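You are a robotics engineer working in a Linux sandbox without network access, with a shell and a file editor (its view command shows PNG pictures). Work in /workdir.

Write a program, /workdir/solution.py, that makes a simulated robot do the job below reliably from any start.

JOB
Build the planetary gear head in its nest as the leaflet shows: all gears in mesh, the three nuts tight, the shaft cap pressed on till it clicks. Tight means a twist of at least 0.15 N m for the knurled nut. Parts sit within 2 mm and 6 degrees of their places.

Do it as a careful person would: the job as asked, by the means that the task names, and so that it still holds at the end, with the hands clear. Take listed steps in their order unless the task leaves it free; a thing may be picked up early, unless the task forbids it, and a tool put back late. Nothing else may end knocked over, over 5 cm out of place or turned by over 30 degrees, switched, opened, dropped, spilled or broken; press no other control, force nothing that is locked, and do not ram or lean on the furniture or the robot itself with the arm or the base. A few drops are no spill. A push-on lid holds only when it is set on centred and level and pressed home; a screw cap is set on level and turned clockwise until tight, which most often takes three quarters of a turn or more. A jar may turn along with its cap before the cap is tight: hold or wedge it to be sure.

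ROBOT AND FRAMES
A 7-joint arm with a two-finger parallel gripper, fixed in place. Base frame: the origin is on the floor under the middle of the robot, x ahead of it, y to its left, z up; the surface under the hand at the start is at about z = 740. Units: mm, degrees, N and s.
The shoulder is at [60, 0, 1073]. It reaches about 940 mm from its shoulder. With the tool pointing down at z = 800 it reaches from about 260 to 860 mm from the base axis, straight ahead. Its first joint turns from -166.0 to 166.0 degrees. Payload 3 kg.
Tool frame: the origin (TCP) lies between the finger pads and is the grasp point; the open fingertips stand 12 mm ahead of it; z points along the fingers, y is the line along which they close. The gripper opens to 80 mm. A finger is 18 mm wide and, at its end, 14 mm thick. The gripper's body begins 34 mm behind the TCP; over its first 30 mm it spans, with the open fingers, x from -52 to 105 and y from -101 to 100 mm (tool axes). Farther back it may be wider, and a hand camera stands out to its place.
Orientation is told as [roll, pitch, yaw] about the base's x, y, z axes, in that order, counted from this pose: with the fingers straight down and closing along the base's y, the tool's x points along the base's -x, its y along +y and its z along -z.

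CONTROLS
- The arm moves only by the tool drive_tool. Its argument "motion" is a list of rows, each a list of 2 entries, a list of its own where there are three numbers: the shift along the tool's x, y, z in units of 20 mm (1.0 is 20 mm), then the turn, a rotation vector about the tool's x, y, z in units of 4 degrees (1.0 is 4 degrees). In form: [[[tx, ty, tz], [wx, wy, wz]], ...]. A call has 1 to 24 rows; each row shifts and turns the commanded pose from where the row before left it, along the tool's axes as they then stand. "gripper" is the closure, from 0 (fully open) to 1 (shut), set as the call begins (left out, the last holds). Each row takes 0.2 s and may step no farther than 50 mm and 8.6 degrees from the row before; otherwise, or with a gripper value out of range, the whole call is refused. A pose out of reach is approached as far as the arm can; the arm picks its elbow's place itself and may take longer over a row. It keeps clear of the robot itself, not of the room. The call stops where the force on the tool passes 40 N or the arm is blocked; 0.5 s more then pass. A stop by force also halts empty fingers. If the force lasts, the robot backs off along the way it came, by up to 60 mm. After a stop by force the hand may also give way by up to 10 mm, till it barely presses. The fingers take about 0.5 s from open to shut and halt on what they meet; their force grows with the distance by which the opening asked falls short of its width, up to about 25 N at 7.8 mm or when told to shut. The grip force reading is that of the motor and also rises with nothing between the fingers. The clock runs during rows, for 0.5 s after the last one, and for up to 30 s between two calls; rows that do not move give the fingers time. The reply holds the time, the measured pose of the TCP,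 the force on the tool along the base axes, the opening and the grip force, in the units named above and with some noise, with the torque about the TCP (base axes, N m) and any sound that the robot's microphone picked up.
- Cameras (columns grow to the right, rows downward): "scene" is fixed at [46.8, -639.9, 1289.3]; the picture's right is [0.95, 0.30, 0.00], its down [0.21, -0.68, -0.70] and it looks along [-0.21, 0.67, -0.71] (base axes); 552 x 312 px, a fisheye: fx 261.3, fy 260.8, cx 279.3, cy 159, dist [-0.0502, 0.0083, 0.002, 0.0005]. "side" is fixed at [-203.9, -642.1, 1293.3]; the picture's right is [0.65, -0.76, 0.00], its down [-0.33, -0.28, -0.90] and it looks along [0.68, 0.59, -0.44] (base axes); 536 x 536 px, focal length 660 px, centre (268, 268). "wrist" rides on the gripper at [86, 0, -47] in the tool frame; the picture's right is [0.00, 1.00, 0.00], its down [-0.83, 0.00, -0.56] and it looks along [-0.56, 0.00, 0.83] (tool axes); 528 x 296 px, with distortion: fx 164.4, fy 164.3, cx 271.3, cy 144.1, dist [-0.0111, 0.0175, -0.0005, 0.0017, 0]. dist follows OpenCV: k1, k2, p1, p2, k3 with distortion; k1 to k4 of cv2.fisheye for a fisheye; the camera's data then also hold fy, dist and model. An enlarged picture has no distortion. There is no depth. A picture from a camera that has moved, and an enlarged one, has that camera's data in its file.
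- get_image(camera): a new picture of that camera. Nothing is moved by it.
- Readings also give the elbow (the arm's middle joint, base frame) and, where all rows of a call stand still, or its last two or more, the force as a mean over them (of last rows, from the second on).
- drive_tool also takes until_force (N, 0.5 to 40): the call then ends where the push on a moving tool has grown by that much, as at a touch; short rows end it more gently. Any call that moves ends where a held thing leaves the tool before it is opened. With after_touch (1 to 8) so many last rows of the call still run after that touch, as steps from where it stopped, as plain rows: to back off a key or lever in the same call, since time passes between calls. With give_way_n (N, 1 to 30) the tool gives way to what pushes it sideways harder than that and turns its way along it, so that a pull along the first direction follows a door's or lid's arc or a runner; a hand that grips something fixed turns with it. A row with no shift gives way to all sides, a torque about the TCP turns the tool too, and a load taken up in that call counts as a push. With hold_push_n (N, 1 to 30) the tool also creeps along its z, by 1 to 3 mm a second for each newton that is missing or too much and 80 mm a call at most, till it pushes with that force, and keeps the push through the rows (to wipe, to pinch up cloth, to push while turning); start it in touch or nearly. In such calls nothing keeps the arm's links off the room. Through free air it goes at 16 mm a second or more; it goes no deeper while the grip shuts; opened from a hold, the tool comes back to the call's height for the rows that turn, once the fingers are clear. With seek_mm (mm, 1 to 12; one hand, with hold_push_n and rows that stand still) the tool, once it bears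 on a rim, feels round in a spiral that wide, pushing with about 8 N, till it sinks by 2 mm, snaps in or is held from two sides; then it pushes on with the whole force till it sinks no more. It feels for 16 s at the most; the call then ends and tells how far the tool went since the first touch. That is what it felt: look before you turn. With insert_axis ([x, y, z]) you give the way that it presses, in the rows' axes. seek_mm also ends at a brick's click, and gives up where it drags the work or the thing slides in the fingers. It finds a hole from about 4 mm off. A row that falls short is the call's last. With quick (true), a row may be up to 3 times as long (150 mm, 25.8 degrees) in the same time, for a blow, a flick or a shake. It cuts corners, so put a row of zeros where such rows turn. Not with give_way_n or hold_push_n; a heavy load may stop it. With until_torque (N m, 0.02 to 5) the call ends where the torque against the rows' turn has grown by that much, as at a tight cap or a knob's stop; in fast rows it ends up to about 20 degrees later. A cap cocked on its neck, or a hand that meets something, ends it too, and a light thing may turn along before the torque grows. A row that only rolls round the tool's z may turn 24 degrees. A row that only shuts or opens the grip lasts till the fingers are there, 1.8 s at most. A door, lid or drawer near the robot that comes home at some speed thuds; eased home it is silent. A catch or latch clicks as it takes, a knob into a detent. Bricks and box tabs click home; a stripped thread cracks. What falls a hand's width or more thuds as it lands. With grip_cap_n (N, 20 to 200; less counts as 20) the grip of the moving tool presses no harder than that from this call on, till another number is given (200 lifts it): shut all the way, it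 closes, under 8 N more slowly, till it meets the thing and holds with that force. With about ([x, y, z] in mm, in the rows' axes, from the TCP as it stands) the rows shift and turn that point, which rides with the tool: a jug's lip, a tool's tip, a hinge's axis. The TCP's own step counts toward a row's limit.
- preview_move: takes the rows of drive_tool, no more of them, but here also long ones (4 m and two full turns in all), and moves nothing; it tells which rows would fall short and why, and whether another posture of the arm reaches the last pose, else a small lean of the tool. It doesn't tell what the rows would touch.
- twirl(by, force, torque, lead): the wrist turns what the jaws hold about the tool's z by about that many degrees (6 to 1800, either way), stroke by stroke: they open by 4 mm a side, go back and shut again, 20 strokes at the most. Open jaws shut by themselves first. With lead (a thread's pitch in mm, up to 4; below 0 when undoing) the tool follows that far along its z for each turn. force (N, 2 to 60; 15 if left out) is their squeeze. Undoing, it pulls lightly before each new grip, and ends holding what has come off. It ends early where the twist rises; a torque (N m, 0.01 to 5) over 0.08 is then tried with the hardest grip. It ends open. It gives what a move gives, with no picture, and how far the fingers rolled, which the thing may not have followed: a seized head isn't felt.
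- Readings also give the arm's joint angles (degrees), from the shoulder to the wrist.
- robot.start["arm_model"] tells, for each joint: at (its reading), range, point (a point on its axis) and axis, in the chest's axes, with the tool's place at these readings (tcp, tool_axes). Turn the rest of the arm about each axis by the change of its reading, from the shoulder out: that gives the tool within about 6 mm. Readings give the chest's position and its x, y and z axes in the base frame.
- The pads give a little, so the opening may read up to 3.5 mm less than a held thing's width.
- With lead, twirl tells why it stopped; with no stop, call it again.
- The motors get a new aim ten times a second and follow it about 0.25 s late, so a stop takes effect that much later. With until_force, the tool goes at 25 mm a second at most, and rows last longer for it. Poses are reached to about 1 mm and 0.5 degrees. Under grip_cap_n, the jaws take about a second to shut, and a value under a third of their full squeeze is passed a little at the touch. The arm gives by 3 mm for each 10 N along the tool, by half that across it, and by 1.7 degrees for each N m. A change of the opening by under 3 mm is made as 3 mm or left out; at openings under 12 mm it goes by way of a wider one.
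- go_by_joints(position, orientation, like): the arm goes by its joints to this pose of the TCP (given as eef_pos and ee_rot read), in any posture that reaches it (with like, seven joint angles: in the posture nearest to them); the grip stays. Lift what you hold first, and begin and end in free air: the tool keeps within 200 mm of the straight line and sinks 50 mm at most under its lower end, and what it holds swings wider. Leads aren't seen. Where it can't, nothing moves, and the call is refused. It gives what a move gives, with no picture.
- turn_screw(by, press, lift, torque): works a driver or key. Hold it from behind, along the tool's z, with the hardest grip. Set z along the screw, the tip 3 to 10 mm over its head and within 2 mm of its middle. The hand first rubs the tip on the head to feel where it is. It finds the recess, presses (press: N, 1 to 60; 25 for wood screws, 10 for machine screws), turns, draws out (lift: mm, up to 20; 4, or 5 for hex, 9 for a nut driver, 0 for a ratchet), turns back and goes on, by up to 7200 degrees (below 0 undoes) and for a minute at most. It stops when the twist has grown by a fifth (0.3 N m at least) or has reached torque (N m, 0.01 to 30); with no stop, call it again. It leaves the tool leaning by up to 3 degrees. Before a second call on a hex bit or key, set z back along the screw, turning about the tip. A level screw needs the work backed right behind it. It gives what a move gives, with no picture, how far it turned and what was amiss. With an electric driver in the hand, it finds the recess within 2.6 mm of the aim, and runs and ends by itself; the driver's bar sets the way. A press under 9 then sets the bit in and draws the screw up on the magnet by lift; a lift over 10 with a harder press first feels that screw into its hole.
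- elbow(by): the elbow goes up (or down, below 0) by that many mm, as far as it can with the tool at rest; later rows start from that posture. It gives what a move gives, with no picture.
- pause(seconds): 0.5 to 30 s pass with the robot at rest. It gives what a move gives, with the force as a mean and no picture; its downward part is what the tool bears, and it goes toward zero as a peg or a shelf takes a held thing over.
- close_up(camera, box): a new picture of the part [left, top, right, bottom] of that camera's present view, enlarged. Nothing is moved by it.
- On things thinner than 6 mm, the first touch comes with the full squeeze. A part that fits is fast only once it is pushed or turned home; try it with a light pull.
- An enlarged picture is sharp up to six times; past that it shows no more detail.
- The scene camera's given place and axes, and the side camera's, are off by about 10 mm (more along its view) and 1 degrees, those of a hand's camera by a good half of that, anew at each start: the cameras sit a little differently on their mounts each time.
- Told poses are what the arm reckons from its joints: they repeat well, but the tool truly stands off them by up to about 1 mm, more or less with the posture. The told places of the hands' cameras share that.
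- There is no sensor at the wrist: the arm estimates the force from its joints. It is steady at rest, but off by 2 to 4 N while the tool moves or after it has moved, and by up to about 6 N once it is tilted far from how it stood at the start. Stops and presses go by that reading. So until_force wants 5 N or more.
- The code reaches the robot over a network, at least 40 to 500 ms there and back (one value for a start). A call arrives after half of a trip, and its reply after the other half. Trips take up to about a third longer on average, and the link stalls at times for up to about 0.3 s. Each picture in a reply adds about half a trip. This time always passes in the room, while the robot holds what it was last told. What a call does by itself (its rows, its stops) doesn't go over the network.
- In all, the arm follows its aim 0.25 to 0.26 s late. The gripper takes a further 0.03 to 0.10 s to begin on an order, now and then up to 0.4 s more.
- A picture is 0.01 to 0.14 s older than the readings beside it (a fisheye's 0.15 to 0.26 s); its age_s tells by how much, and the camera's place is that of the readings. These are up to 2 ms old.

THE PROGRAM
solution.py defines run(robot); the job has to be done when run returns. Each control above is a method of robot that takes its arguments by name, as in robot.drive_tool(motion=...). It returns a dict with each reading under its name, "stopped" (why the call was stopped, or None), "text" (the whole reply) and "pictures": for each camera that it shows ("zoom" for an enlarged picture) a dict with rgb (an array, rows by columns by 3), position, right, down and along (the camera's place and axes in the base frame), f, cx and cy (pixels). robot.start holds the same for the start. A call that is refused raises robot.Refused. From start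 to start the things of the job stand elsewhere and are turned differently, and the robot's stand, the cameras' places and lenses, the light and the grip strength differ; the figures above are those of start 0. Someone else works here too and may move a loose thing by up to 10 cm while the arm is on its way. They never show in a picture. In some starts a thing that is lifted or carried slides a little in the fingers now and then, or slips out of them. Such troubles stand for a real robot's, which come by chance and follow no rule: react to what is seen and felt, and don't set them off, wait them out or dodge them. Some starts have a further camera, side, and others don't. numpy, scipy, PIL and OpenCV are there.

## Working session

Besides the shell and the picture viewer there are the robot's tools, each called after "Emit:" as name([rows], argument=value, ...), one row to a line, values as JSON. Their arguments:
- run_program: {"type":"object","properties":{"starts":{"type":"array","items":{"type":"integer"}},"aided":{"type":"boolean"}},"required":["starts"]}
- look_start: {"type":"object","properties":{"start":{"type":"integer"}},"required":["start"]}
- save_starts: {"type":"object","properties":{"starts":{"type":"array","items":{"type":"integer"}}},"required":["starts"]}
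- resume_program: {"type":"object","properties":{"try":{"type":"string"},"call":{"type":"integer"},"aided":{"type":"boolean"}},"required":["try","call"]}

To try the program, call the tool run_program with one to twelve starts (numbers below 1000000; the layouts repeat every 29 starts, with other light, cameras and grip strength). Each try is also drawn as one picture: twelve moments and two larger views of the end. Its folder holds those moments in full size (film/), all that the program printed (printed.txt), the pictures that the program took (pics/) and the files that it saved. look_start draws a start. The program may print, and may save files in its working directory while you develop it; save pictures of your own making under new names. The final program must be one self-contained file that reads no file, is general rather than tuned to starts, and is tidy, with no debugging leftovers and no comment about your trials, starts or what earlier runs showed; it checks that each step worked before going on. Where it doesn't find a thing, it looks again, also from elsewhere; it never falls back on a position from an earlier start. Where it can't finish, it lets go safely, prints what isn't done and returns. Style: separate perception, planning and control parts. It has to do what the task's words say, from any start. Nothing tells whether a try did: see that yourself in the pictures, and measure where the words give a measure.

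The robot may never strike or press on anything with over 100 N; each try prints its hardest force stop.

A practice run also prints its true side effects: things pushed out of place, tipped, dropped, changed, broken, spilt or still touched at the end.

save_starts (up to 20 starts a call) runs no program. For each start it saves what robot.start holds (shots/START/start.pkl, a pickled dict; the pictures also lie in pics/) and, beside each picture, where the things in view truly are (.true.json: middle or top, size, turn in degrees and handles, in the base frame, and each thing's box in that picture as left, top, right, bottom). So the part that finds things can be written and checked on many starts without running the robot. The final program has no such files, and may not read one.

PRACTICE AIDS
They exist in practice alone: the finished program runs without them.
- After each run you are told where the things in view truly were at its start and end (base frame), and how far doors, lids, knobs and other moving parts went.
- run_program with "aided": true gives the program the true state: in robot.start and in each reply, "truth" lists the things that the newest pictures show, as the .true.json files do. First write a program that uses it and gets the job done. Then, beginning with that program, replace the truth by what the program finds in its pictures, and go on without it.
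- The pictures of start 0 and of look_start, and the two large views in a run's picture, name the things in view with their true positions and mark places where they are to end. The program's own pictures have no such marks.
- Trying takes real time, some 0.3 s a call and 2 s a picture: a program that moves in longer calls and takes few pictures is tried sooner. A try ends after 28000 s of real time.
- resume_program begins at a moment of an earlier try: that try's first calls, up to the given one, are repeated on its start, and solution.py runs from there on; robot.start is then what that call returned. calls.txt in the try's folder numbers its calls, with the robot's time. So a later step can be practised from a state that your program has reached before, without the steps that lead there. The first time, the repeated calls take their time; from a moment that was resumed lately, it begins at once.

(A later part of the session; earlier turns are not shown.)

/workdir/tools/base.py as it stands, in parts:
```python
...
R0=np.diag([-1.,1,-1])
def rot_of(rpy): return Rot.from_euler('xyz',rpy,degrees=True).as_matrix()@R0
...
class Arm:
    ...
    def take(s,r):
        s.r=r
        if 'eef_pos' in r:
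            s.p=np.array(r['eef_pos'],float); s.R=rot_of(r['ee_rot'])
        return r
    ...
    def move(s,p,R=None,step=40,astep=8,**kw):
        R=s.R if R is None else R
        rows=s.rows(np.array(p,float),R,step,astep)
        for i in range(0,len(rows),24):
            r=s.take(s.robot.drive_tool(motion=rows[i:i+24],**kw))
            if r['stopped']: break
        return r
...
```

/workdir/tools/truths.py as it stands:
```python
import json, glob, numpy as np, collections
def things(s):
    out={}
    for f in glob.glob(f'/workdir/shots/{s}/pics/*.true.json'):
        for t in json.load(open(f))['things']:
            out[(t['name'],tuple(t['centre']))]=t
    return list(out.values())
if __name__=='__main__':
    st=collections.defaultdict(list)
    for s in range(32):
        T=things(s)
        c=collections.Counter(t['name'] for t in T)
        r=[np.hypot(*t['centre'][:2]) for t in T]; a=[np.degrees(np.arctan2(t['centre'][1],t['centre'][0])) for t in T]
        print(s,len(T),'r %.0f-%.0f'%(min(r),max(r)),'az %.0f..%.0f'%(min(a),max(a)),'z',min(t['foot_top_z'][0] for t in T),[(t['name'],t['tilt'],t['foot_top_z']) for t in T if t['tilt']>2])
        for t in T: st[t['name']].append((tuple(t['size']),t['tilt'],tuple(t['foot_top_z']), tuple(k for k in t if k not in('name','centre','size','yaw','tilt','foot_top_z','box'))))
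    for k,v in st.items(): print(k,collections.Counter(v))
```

View /workdir/view/a.png

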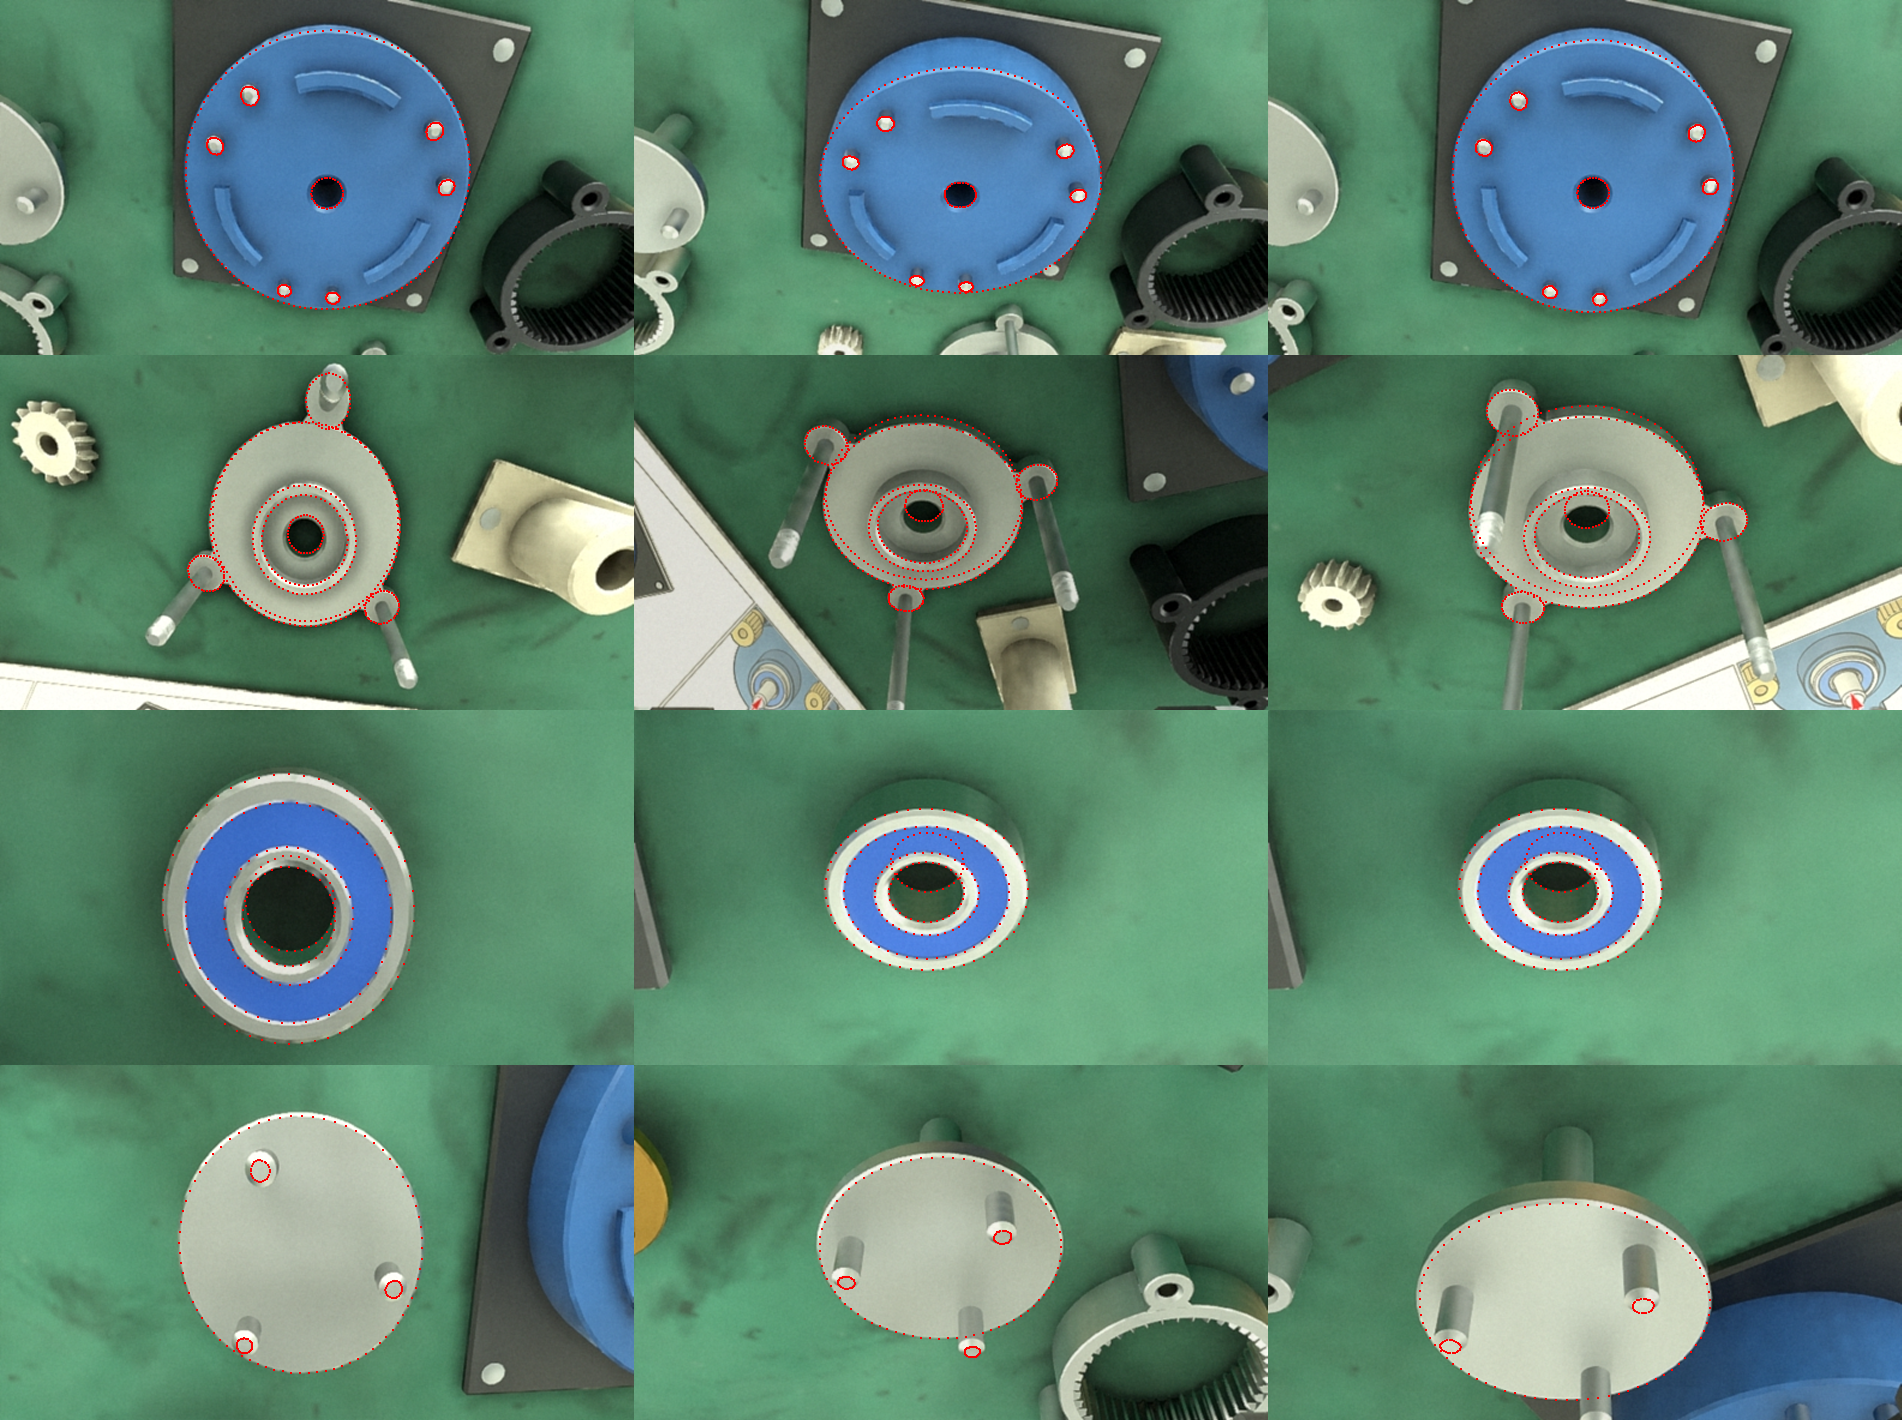

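```bash
cd /workdir; cat > tools/reach.py <<'E'
from truths import *
A=[]
for s in range(29):
    T=things(s)
    for t in T:
        x,y=t['centre'][:2]; A.append((np.hypot(x-60,y),s,t['name'],x,y))
A.sort()
for a in A[:14]+A[-40:]: print('%.0f'%a[0],a[1:])
E
cd tools; python3 reach.py; cd ..
cat tools/base.py > solution.py; cat >> solution.py <<'E'
def run(robot):
    np.set_printoptions(precision=2,suppress=True)
    a=Arm(robot)
    a.move([460,-100,900],rot_of([0,0,0]))
    def d(v,n=1,w=(0,0,0),z=0,**kw):
        p=a.p.copy(); t=a.r['t']
        a.take(robot.drive_tool(motion=[[list(R0@np.array(v,float)/20/n),list(np.array(w)/4/n)]]*n+[[[0,0,0],[0,0,0]]]*z,**kw))
        print(v,n,z,kw,'->',a.p,'d',a.p-p,a.r['ee_rot'],a.r['force'],round(a.r['t']-t,2),a.r['stopped'])
    print(a.p)
    for i in range(3): d([0,0,0])
    d([0,0,0],z=8)
    for i in range(5): d([0.3,0,0])
    for i in range(6): d([-0.3,0,0])
    for i in range(4): d([0,0.3,0])
    for i in range(4): d([0,-0.3,0])
    for i in range(4): d([0,0,-10],2)
    for i in range(4): d([0,0,10],2)
    for i in range(4): d([0,0,-10],8)
    d([0,0,-20],2,z=4)
    d([0,0,0],1,w=(0,0,1));d([0,0,0],1,w=(0,0,1));d([0,0,0],1,w=(0,0,-1));d([0,0,0],1,w=(0,0,-1))
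    d([0,0,0],1,w=(0,.3,0));d([0,0,0],1,w=(0,.3,0));d([0,0,0],1,w=(0,-.3,0));d([0,0,0],1,w=(0,-.3,0))
    d([0,0,30],2)
    a.move([400,-150,860]); d([0,0,0],gripper=1,z=3)
    a.move([400,-150,765])
    d([0,0,-20],20,until_force=6); print(a.r['text'])
    d([0,0,0],z=2); d([0,0,-1]); d([0,0,-1]); d([0,0,-1]);d([0,0,1]);d([0,0,1]);d([0,0,1]);d([0,0,1]);d([0,0,1]);d([0,0,1]);d([0,0,1]);d([0,0,1])
    d([0,0,0],z=5,hold_push_n=8); print(a.r['text'])
    d([0,0,0],z=2)
    d([0,0,30],3)
E
```

```text
250 (13, 'nylon planet gear', 303.0, -58.0)
267 (16, 'input pinion', 290.0, -135.0)
272 (2, 'gear head bearing', 330.0, 36.0)
277 (23, 'nylon planet gear', 337.0, 13.0)
285 (12, 'nylon planet gear', 338.0, -62.0)
289 (0, 'knurled nut', 285.0, -182.0)
290 (17, 'stage carrier', 350.0, -3.0)
304 (2, 'output flange', 334.0, 132.0)
305 (13, 'output carrier', 357.0, 71.0)
307 (2, 'knurled nut', 318.0, -166.0)
318 (2, 'input pinion', 376.0, -36.0)
321 (0, 'gear head bearing', 346.0, 146.0)
321 (7, 'short ring gear', 376.0, -58.0)
322 (10, 'knurled nut', 301.0, 213.0)
776 (26, 'nylon planet gear', 831.0, 85.0)
776 (5, 'steel planet gear', 828.0, -112.0)
780 (9, 'input flange', 767.0, 330.0)
783 (28, 'steel planet gear', 316.0, 740.0)
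783 (7, 'nylon planet gear', 645.0, -521.0)
788 (6, 'output carrier', 235.0, 768.0)
790 (27, 'output flange', 710.0, 449.0)
792 (18, 'gear head bearing', 411.0, 710.0)
796 (24, 'tall ring gear', 222.0, 779.0)
798 (27, 'input flange', 813.0, -263.0)
798 (4, 'nylon planet gear', 844.0, 147.0)
799 (15, 'steel planet gear', 82.0, 799.0)
805 (23, 'gear head bearing', 761.0, 396.0)
806 (11, 'knurled nut', 763.0, 395.0)
809 (25, 'nylon planet gear', 843.0, 202.0)
809 (28, 'nylon planet gear', 811.0, 302.0)
810 (3, 'gear head bearing', 90.0, 809.0)
811 (24, 'gear head bearing', 89.0, 810.0)
811 (24, 'nylon planet gear', 783.0, 367.0)
813 (1, 'steel planet gear', 107.0, 812.0)
819 (20, 'steel planet gear', 689.0, 525.0)
820 (21, 'nylon planet gear', 857.0, -194.0)
822 (23, 'nylon planet gear', 769.0, -416.0)
824 (21, 'output carrier', 777.0, 406.0)
824 (4, 'tall ring gear', 163.0, 818.0)
833 (18, 'input flange', 877.0, 164.0)
835 (3, 'steel planet gear', 392.0, 766.0)
835 (8, 'steel planet gear', 246.0, 814.0)
839 (9, 'steel planet gear', 332.0, 794.0)
839 (22, 'tall ring gear', 136.0, 836.0)
841 (12, 'knurled nut', 791.0, -415.0)
846 (1, 'tall ring gear', 239.0, 827.0)
855 (20, 'input flange', 888.0, -213.0)
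856 (18, 'steel planet gear', 319.0, 816.0)
856 (21, 'nylon planet gear', 808.0, -417.0)
858 (28, 'steel planet gear', 353.0, 806.0)
863 (8, 'input flange', 821.0, 408.0)
870 (11, 'output flange', 248.0, 849.0)
872 (5, 'steel planet gear', 885.0, -283.0)
876 (17, 'steel planet gear', 816.0, 443.0)
```

Emit:
run_program(starts=[0])

```text
start 0: the program ran to its end; ended at 66 s after 65 calls; force stops 1, the hardest at 44 N; side effects: none; picture: runs/008_start0/film.png
truly, at the start (base frame, mm): output flange middle [599.0, 150.0, 776.0], turned -176.0 degrees; gear head bearing middle [608.0, 494.0, 745.0], turned -171.0 degrees; gear head bearing middle [346.0, 146.0, 745.0], turned -129.0 degrees; output carrier middle [467.0, -22.0, 772.0], turned -102.0 degrees; stage carrier middle [379.0, -74.0, 755.0], turned 158.0 degrees; tall ring gear middle [485.0, 233.0, 755.0], turned 85.0 degrees; short ring gear middle [583.0, -66.0, 749.0], turned 8.0 degrees; steel planet gear middle [382.0, 332.0, 746.0], turned 1.0 degrees; steel planet gear middle [553.0, 569.0, 746.0], turned 71.0 degrees; steel planet gear middle [659.0, 409.0, 746.0], turned -26.0 degrees; nylon planet gear middle [490.0, -404.0, 746.0], turned 29.0 degrees; nylon planet gear middle [600.0, 57.0, 746.0], turned -104.0 degrees; nylon planet gear middle [301.0, -256.0, 746.0], turned -103.0 degrees; input pinion middle [450.0, -201.0, 763.0], turned 115.0 degrees; input flange middle [592.0, -289.0, 749.0], turned -148.0 degrees; knurled nut middle [285.0, -182.0, 748.0], turned 165.0 degrees
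truly, at the end (base frame, mm): output flange middle [599.0, 150.0, 776.0], turned -176.0 degrees; gear head bearing middle [608.0, 494.0, 745.0], turned -171.0 degrees; gear head bearing middle [346.0, 146.0, 745.0], turned -129.0 degrees; output carrier middle [467.0, -22.0, 772.0], turned -102.0 degrees; stage carrier middle [379.0, -74.0, 755.0], turned 158.0 degrees; tall ring gear middle [485.0, 233.0, 755.0], turned 85.0 degrees; short ring gear middle [583.0, -66.0, 749.0], turned 8.0 degrees; steel planet gear middle [382.0, 332.0, 746.0], turned 1.0 degrees; steel planet gear middle [553.0, 569.0, 746.0], turned 71.0 degrees; steel planet gear middle [659.0, 409.0, 746.0], turned -26.0 degrees; nylon planet gear middle [490.0, -404.0, 746.0], turned 29.0 degrees; nylon planet gear middle [600.0, 57.0, 746.0], turned -104.0 degrees; nylon planet gear middle [301.0, -256.0, 746.0], turned -103.0 degrees; input pinion middle [450.0, -201.0, 763.0], turned 115.0 degrees; input flange middle [592.0, -289.0, 749.0], turned -148.0 degrees; knurled nut middle [285.0, -182.0, 748.0], turned 165.0 degrees
.0]]
stopped in row 15: the force on the tool changed by as much as was asked; the commanded pose now lies on the row's line, as far along as the tool got
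[0, 0, 0] 1 2 {} -> [ 399.5 -150.1  752.9] d [ 0.  -0.1  0. ] [0.0, -0.1, 0.1] [0.6, 0.3, -0.3] 1.1 None
[0, 0, -1] 1 0 {} -> [ 399.5 -150.1  752.9] d [0. 0. 0.] [0.0, -0.1, 0.1] [0.1, 0.5, 2.8] 0.8 None
[0, 0, -1] 1 0 {} -> [ 399.5 -150.1  752.9] d [0. 0. 0.] [0.0, -0.1, 0.1] [-0.7, 0.9, 5.8] 0.7 None
[0, 0, -1] 1 0 {} -> [ 399.6 -150.1  752.9] d [0.1 0.  0. ] [0.0, -0.1, 0.1] [-1.4, 0.9, 7.8] 0.8 None
[0, 0, 1] 1 0 {} -> [ 399.5 -150.1  752.9] d [-0.1  0.   0. ] [0.0, -0.1, 0.1] [-0.4, 0.9, 6.1] 0.7 None
[0, 0, 1] 1 0 {} -> [ 399.5 -150.1  752.9] d [0. 0. 0.] [0.0, -0.1, 0.1] [-0.2, 0.7, 3.6] 0.8 None
[0, 0, 1] 1 0 {} -> [ 399.5 -150.   752.9] d [0.  0.1 0. ] [0.0, -0.1, 0.1] [0.6, 0.4, -0.3] 0.7 None
[0, 0, 1] 1 0 {} -> [ 399.6 -149.8  753.9] d [0.1 0.2 1. ] [0.0, -0.1, 0.1] [0.7, -0.1, -1.4] 0.8 None
[0, 0, 1] 1 0 {} -> [ 399.5 -149.9  754.8] d [-0.1 -0.1  0.9] [0.0, -0.1, 0.1] [1.1, 0.1, -0.8] 0.7 None
[0, 0, 1] 1 0 {} -> [ 399.5 -149.5  755.9] d [0.  0.4 1.1] [0.0, -0.1, 0.1] [0.7, -0.3, -2.9] 0.8 None
[0, 0, 1] 1 0 {} -> [ 399.5 -149.6  757. ] d [ 0.  -0.1  1.1] [0.0, -0.2, 0.1] [1.5, -0.3, -3.5] 0.7 None
[0, 0, 1] 1 0 {} -> [ 399.4 -149.7  758.1] d [-0.1 -0.1  1.1] [0.0, -0.2, 0.1] [1.6, -0.7, -3.7] 0.8 None
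[0, 0, 0] 1 5 {'hold_push_n': 8} -> [ 399.4 -149.7  753.1] d [ 0.  0. -5.] [0.0, -0.2, 0.2] [-0.6, -1.2, -1.5] 1.1 stopped in row 3: the force on the tool passed its limit at 44 N (the readings are from after the stop); the commanded pose is now the measured one
t: 63.5
eef_pos: [399.4, -149.7, 753.1]
ee_rot: [0.0, -0.2, 0.2]
force: [-0.6, -1.2, -1.5]
mean force: [-0.02, -0.32, -0.01]
wrist_torque: [0.03, -0.12, -0.01]
grip_width: 0.0
grip_force: 0.0
joint angles: [-18.5, 20.5, -1.5, 157.3, 15.8, 2.1, -35.9]
elbow: [237.0, -62.0, 1340.0]
joints allow a turn about the tool's z of: [190.0, -240.0]
chest position: [-0.0, -0.2, 1072.9]
chest axes: [[1.0, 0.0, 0.0001], [0.0, 1.0, 0.0], [-0.0001, 0.0, 1.0]]
stops so far: 1, the hardest at 44 N
stopped in row 3: the force on the tool passed its limit at 44 N (the readings are from after the stop); the commanded pose is now the measured one
[0, 0, 0] 1 2 {} -> [ 399.4 -149.6  753. ] d [ 0.   0.1 -0.1] [0.0, -0.2, 0.1] [-1.0, -1.0, -0.7] 1.1 None
[0, 0, 30] 3 0 {} -> [ 399.4 -149.4  783.1] d [ 0.   0.2 30.1] [0.0, -0.2, 0.1] [0.7, 1.6, -1.7] 1.2 None
```

```bash
cd /workdir; head -62 runs/008_start0/printed.txt
```

```text
[459.2 -99.8 899.8]
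[0, 0, 0] 1 0 {} -> [459.4 -99.6 900.1] d [0.2 0.2 0.3] [0.0, -0.1, -0.1] [1.3, -0.3, -1.2] 0.7 None
[0, 0, 0] 1 0 {} -> [459.4 -99.6 900.1] d [0. 0. 0.] [0.0, -0.1, -0.1] [1.5, -0.5, -1.3] 0.8 None
[0, 0, 0] 1 0 {} -> [459.4 -99.6 900.1] d [0. 0. 0.] [0.0, -0.1, -0.1] [1.5, -0.4, -1.3] 0.7 None
[0, 0, 0] 1 8 {} -> [459.4 -99.6 900.1] d [0. 0. 0.] [0.0, -0.1, -0.1] [1.6, -0.3, -1.3] 2.4 None
[0.3, 0, 0] 1 0 {} -> [459.4 -99.6 900.1] d [0. 0. 0.] [0.0, -0.1, -0.1] [1.4, -0.4, -1.3] 0.7 None
[0.3, 0, 0] 1 0 {} -> [ 461.  -100.6  900.2] d [ 1.6 -1.   0.1] [0.0, -0.1, -0.1] [0.6, -2.4, -0.7] 0.8 None
[0.3, 0, 0] 1 0 {} -> [ 460.9 -100.5  900.2] d [-0.1  0.1  0. ] [0.0, -0.1, -0.1] [0.8, -2.4, -0.8] 0.7 None
[0.3, 0, 0] 1 0 {} -> [ 460.9 -100.5  900.2] d [0. 0. 0.] [0.0, -0.1, -0.1] [0.5, -2.4, -0.8] 0.8 None
[0.3, 0, 0] 1 0 {} -> [ 462.1 -100.3  900.3] d [1.2 0.2 0.1] [0.0, -0.1, -0.1] [0.5, -1.1, -0.9] 0.7 None
[-0.3, 0, 0] 1 0 {} -> [ 462.  -100.3  900.3] d [-0.1  0.   0. ] [0.0, -0.1, -0.1] [0.5, -1.0, -0.9] 0.8 None
[-0.3, 0, 0] 1 0 {} -> [ 460.8 -100.3  900.4] d [-1.2  0.   0.1] [0.0, -0.1, -0.1] [1.0, -2.1, 0.0] 0.7 None
[-0.3, 0, 0] 1 0 {} -> [ 460.9 -100.2  900.4] d [0.1 0.1 0. ] [0.0, -0.1, -0.1] [1.1, -2.3, 0.1] 0.8 None
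[-0.3, 0, 0] 1 0 {} -> [ 460.8 -100.2  900.4] d [-0.1  0.   0. ] [0.0, -0.1, -0.1] [1.0, -2.3, 0.1] 0.8 None
[-0.3, 0, 0] 1 0 {} -> [ 459.9 -100.   900.3] d [-0.9  0.2 -0.1] [0.0, -0.1, -0.1] [1.0, -0.2, 1.6] 0.7 None
[-0.3, 0, 0] 1 0 {} -> [ 459.8 -100.1  900.2] d [-0.1 -0.1 -0.1] [0.0, -0.1, -0.1] [1.2, -0.2, 1.6] 0.8 None
[0, 0.3, 0] 1 0 {} -> [ 459.8 -100.1  900.3] d [0.  0.  0.1] [0.0, -0.1, -0.1] [1.2, -0.2, 1.6] 0.7 None
[0, 0.3, 0] 1 0 {} -> [ 459.8 -100.1  900.3] d [0. 0. 0.] [0.0, -0.1, -0.1] [1.2, -0.1, 1.5] 0.8 None
[0, 0.3, 0] 1 0 {} -> [459.8 -99.2 900.2] d [ 0.   0.9 -0.1] [0.0, -0.1, -0.1] [0.0, -0.2, 0.7] 0.7 None
[0, 0.3, 0] 1 0 {} -> [459.8 -99.2 900.2] d [0. 0. 0.] [0.0, -0.1, -0.1] [-0.1, -0.2, 0.6] 0.8 None
[0, -0.3, 0] 1 0 {} -> [459.8 -99.2 900.2] d [0. 0. 0.] [0.0, -0.1, -0.1] [0.0, -0.3, 0.6] 0.7 None
[0, -0.3, 0] 1 0 {} -> [459.8 -99.2 900.2] d [0. 0. 0.] [0.0, -0.1, -0.1] [0.2, -0.2, 0.6] 0.8 None
[0, -0.3, 0] 1 0 {} -> [ 460.  -100.1  900.2] d [ 0.2 -0.9  0. ] [0.0, -0.1, -0.1] [1.1, 0.9, 0.6] 0.7 None
[0, -0.3, 0] 1 0 {} -> [ 460.  -100.   900.1] d [ 0.   0.1 -0.1] [0.0, -0.1, -0.1] [0.8, 0.8, 0.7] 0.8 None
[0, 0, -10] 2 0 {} -> [ 460.  -100.1  890. ] d [  0.   -0.1 -10.1] [0.0, -0.1, -0.1] [0.7, -1.4, 1.5] 0.9 None
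[0, 0, -10] 2 0 {} -> [ 460.  -100.4  879.9] d [  0.   -0.3 -10.1] [0.0, -0.1, -0.1] [1.9, -0.9, 0.3] 1.0 None
[0, 0, -10] 2 0 {} -> [ 460.  -100.1  870.3] d [ 0.   0.3 -9.6] [0.0, -0.1, -0.1] [0.1, 0.4, 0.7] 1.0 None
[0, 0, -10] 2 0 {} -> [ 459.8 -100.1  860.2] d [ -0.2   0.  -10.1] [0.0, -0.1, -0.1] [1.7, -0.4, 1.3] 0.9 None
[0, 0, 10] 2 0 {} -> [ 459.6 -100.2  870.1] d [-0.2 -0.1  9.9] [0.0, -0.1, -0.1] [0.5, -1.1, -2.8] 1.0 None
[0, 0, 10] 2 0 {} -> [ 459.5 -100.2  879.7] d [-0.1  0.   9.6] [0.0, -0.1, -0.1] [-0.6, -0.7, -2.4] 0.9 None
[0, 0, 10] 2 0 {} -> [ 459.3 -100.   890.3] d [-0.2  0.2 10.6] [0.0, -0.1, -0.1] [1.0, -2.5, -1.5] 1.0 None
[0, 0, 10] 2 0 {} -> [459.4 -99.9 899.8] d [0.1 0.1 9.5] [0.0, -0.1, -0.1] [-0.5, 0.3, -2.5] 0.9 None
[0, 0, -10] 8 0 {} -> [ 459.4 -100.   890.6] d [ 0.  -0.1 -9.2] [0.0, -0.1, -0.1] [1.5, -0.2, 0.3] 2.2 None
[0, 0, -10] 8 0 {} -> [459.2 -99.9 880.6] d [ -0.2   0.1 -10. ] [0.0, -0.1, -0.1] [-1.4, 0.3, 1.0] 2.1 None
[0, 0, -10] 8 0 {} -> [460.  -99.6 871.3] d [ 0.8  0.3 -9.3] [0.0, -0.1, -0.1] [-0.6, -0.9, -0.3] 2.2 None
[0, 0, -10] 8 0 {} -> [459.7 -99.9 861.5] d [-0.3 -0.3 -9.8] [0.0, -0.1, -0.1] [-0.1, -1.2, -1.9] 2.2 None
[0, 0, -20] 2 4 {} -> [ 459.6 -100.2  841.4] d [ -0.1  -0.3 -20.1] [0.0, -0.1, -0.1] [2.1, 0.5, -0.2] 1.7 None
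[0, 0, 0] 1 0 {} -> [ 459.5 -100.2  841.4] d [-0.1  0.   0. ] [0.0, -0.1, -0.9] [2.3, 0.2, 0.3] 0.8 None
[0, 0, 0] 1 0 {} -> [ 459.5 -100.2  841.4] d [0. 0. 0.] [0.0, -0.1, -1.9] [1.6, -0.2, -1.1] 0.7 None
[0, 0, 0] 1 0 {} -> [ 459.5 -100.2  841.4] d [0. 0. 0.] [0.0, -0.1, -0.9] [2.2, -1.0, -0.7] 0.8 None
[0, 0, 0] 1 0 {} -> [ 459.5 -100.2  841.4] d [0. 0. 0.] [0.0, -0.1, 0.1] [-0.1, -3.1, -1.3] 0.7 None
[0, 0, 0] 1 0 {} -> [ 459.8 -100.2  841.5] d [0.3 0.  0.1] [-0.2, 0.4, 0.1] [0.7, -2.2, -0.7] 0.8 None
[0, 0, 0] 1 0 {} -> [ 459.5 -100.2  841.4] d [-0.3  0.  -0.1] [-0.2, 0.4, 0.1] [0.7, -1.8, -0.7] 0.7 None
[0, 0, 0] 1 0 {} -> [ 459.6 -100.2  841.4] d [0.1 0.  0. ] [-0.2, 0.4, 0.1] [0.9, -2.0, -0.8] 0.8 None
[0, 0, 0] 1 0 {} -> [ 459.3 -100.2  841.3] d [-0.3  0.  -0.1] [0.0, -0.1, 0.1] [0.9, -1.4, -1.1] 0.7 None
[0, 0, 30] 2 0 {} -> [ 459.3 -100.3  871.2] d [ 0.  -0.1 29.9] [0.0, -0.1, 0.1] [1.6, -0.8, -2.9] 1.0 None
[0, 0, 0] 1 3 {'gripper': 1} -> [ 400.6 -149.8  860.5] d [ 0.9  0.3 -0.1] [0.0, -0.2, 0.1] [-0.7, -1.0, -0.7] 1.8 None
[0, 0, -20] 20 0 {'until_force': 6} -> [ 399.5 -150.   752.9] d [  0.1   0.  -11.7] [0.0, -0.1, 0.1] [0.7, 0.5, -0.3] 3.6 stopped in row 15: the force on the tool changed by as much as was asked; the commanded pose now lies on the row's line, as far along as the tool got
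t: 53.0
eef_pos: [399.5, -150.0, 752.9]
ee_rot: [0.0, -0.1, 0.1]
force: [0.7, 0.5, -0.3]
wrist_torque: [-0.06, 0.03, 0.09]
grip_width: 0.0
grip_force: 20.0
joint angles: [-18.5, 20.5, -1.6, 157.3, 15.9, 2.2, -36.0]
elbow: [236.8, -62.0, 1340.0]
joints allow a turn about the tool's z of: [190.0, -240.0]
chest position: [0.1, -0.2, 1072.9]
chest axes: [[1.0, 0.0, 0.0], [0.0, 1.0, 0.0], [0.0, 0.0, 1.0]]
stopped in row 15: the force on the tool changed by as much as was asked; the commanded pose now lies on the row's line, as far along as the tool got
[0, 0, 0] 1 2 {} -> [ 399.5 -150.1  752.9] d [ 0.  -0.1  0. ] [0.0, -0.1, 0.1] [0.6, 0.3, -0.3] 1.1 None
```

```bash
cd /workdir; cat tools/base.py > solution.py; cat >> solution.py <<'E'
def run(robot):
    np.set_printoptions(precision=2,suppress=True)
    a=Arm(robot); cmd=np.array([520,-100,900.])
    a.move(cmd,rot_of([0,0,0]))
    out=open('out.txt','w')
    def d(v,n=1,w=(0,0,0),z=0,**kw):
        nonlocal cmd
        p=a.p.copy(); t=a.r['t']; cmd=cmd+v
        a.take(robot.drive_tool(motion=[[list(R0@np.array(v,float)/20/n),list(np.array(w)/4/n)]]*n+[[[0,0,0],[0,0,0]]]*z,**kw))
        print(cmd,n,z,kw,'->',a.p,'err',a.p-cmd,a.r['ee_rot'],a.r['force'],a.r['joint angles'],round(a.r['t']-t,2),a.r['stopped'],file=out)
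    d([0,0,0],z=3)
    for i in range(20): d([0,0.15,0],z=2)
    for i in range(12): d([0,-0.15,0],z=2)
    for i in range(16): d([0.15,0,0],z=2)
    for i in range(16): d([0,0,-0.15],z=2)
    print('there and back',file=out)
    for i in range(5): d([0,0,5],z=2); d([0,0,-5],z=2)
    print('descent',file=out)
    for i in range(20): d([0,0,-1],z=1)
    print('descent until',file=out)
    for i in range(10): d([0,0,-2],2,until_force=10)
    print('give way',file=out)
    for i in range(10): d([0,0.15,-1],2,give_way_n=10)
    out.close()
E
```

```text
(no output)
```

Emit:
run_program(starts=[0])

```text
start 0: the program ran to its end; ended at 126 s after 116 calls; force stops 0; side effects: none; picture: runs/009_start0/film.png
truly, at the start (base frame, mm): output flange middle [599.0, 150.0, 776.0], turned -176.0 degrees; gear head bearing middle [608.0, 494.0, 745.0], turned -171.0 degrees; gear head bearing middle [346.0, 146.0, 745.0], turned -129.0 degrees; output carrier middle [467.0, -22.0, 772.0], turned -102.0 degrees; stage carrier middle [379.0, -74.0, 755.0], turned 158.0 degrees; tall ring gear middle [485.0, 233.0, 755.0], turned 85.0 degrees; short ring gear middle [583.0, -66.0, 749.0], turned 8.0 degrees; steel planet gear middle [382.0, 332.0, 746.0], turned 1.0 degrees; steel planet gear middle [553.0, 569.0, 746.0], turned 71.0 degrees; steel planet gear middle [659.0, 409.0, 746.0], turned -26.0 degrees; nylon planet gear middle [490.0, -404.0, 746.0], turned 29.0 degrees; nylon planet gear middle [600.0, 57.0, 746.0], turned -104.0 degrees; nylon planet gear middle [301.0, -256.0, 746.0], turned -103.0 degrees; input pinion middle [450.0, -201.0, 763.0], turned 115.0 degrees; input flange middle [592.0, -289.0, 749.0], turned -148.0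 degrees; knurled nut middle [285.0, -182.0, 748.0], turned 165.0 degrees
truly, at the end (base frame, mm): output flange middle [599.0, 150.0, 776.0], turned -176.0 degrees; gear head bearing middle [608.0, 494.0, 745.0], turned -171.0 degrees; gear head bearing middle [346.0, 146.0, 745.0], turned -129.0 degrees; output carrier middle [467.0, -22.0, 772.0], turned -102.0 degrees; stage carrier middle [379.0, -74.0, 755.0], turned 158.0 degrees; tall ring gear middle [485.0, 233.0, 755.0], turned 85.0 degrees; short ring gear middle [583.0, -66.0, 749.0], turned 8.0 degrees; steel planet gear middle [382.0, 332.0, 746.0], turned 1.0 degrees; steel planet gear middle [553.0, 569.0, 746.0], turned 71.0 degrees; steel planet gear middle [659.0, 409.0, 746.0], turned -26.0 degrees; nylon planet gear middle [490.0, -404.0, 746.0], turned 29.0 degrees; nylon planet gear middle [600.0, 57.0, 746.0], turned -104.0 degrees; nylon planet gear middle [301.0, -256.0, 746.0], turned -103.0 degrees; input pinion middle [450.0, -201.0, 763.0], turned 115.0 degrees; input flange middle [592.0, -289.0, 749.0], turned -148.0 degrees; knurled nut middle [285.0, -182.0, 748.0], turned 165.0 degrees
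```

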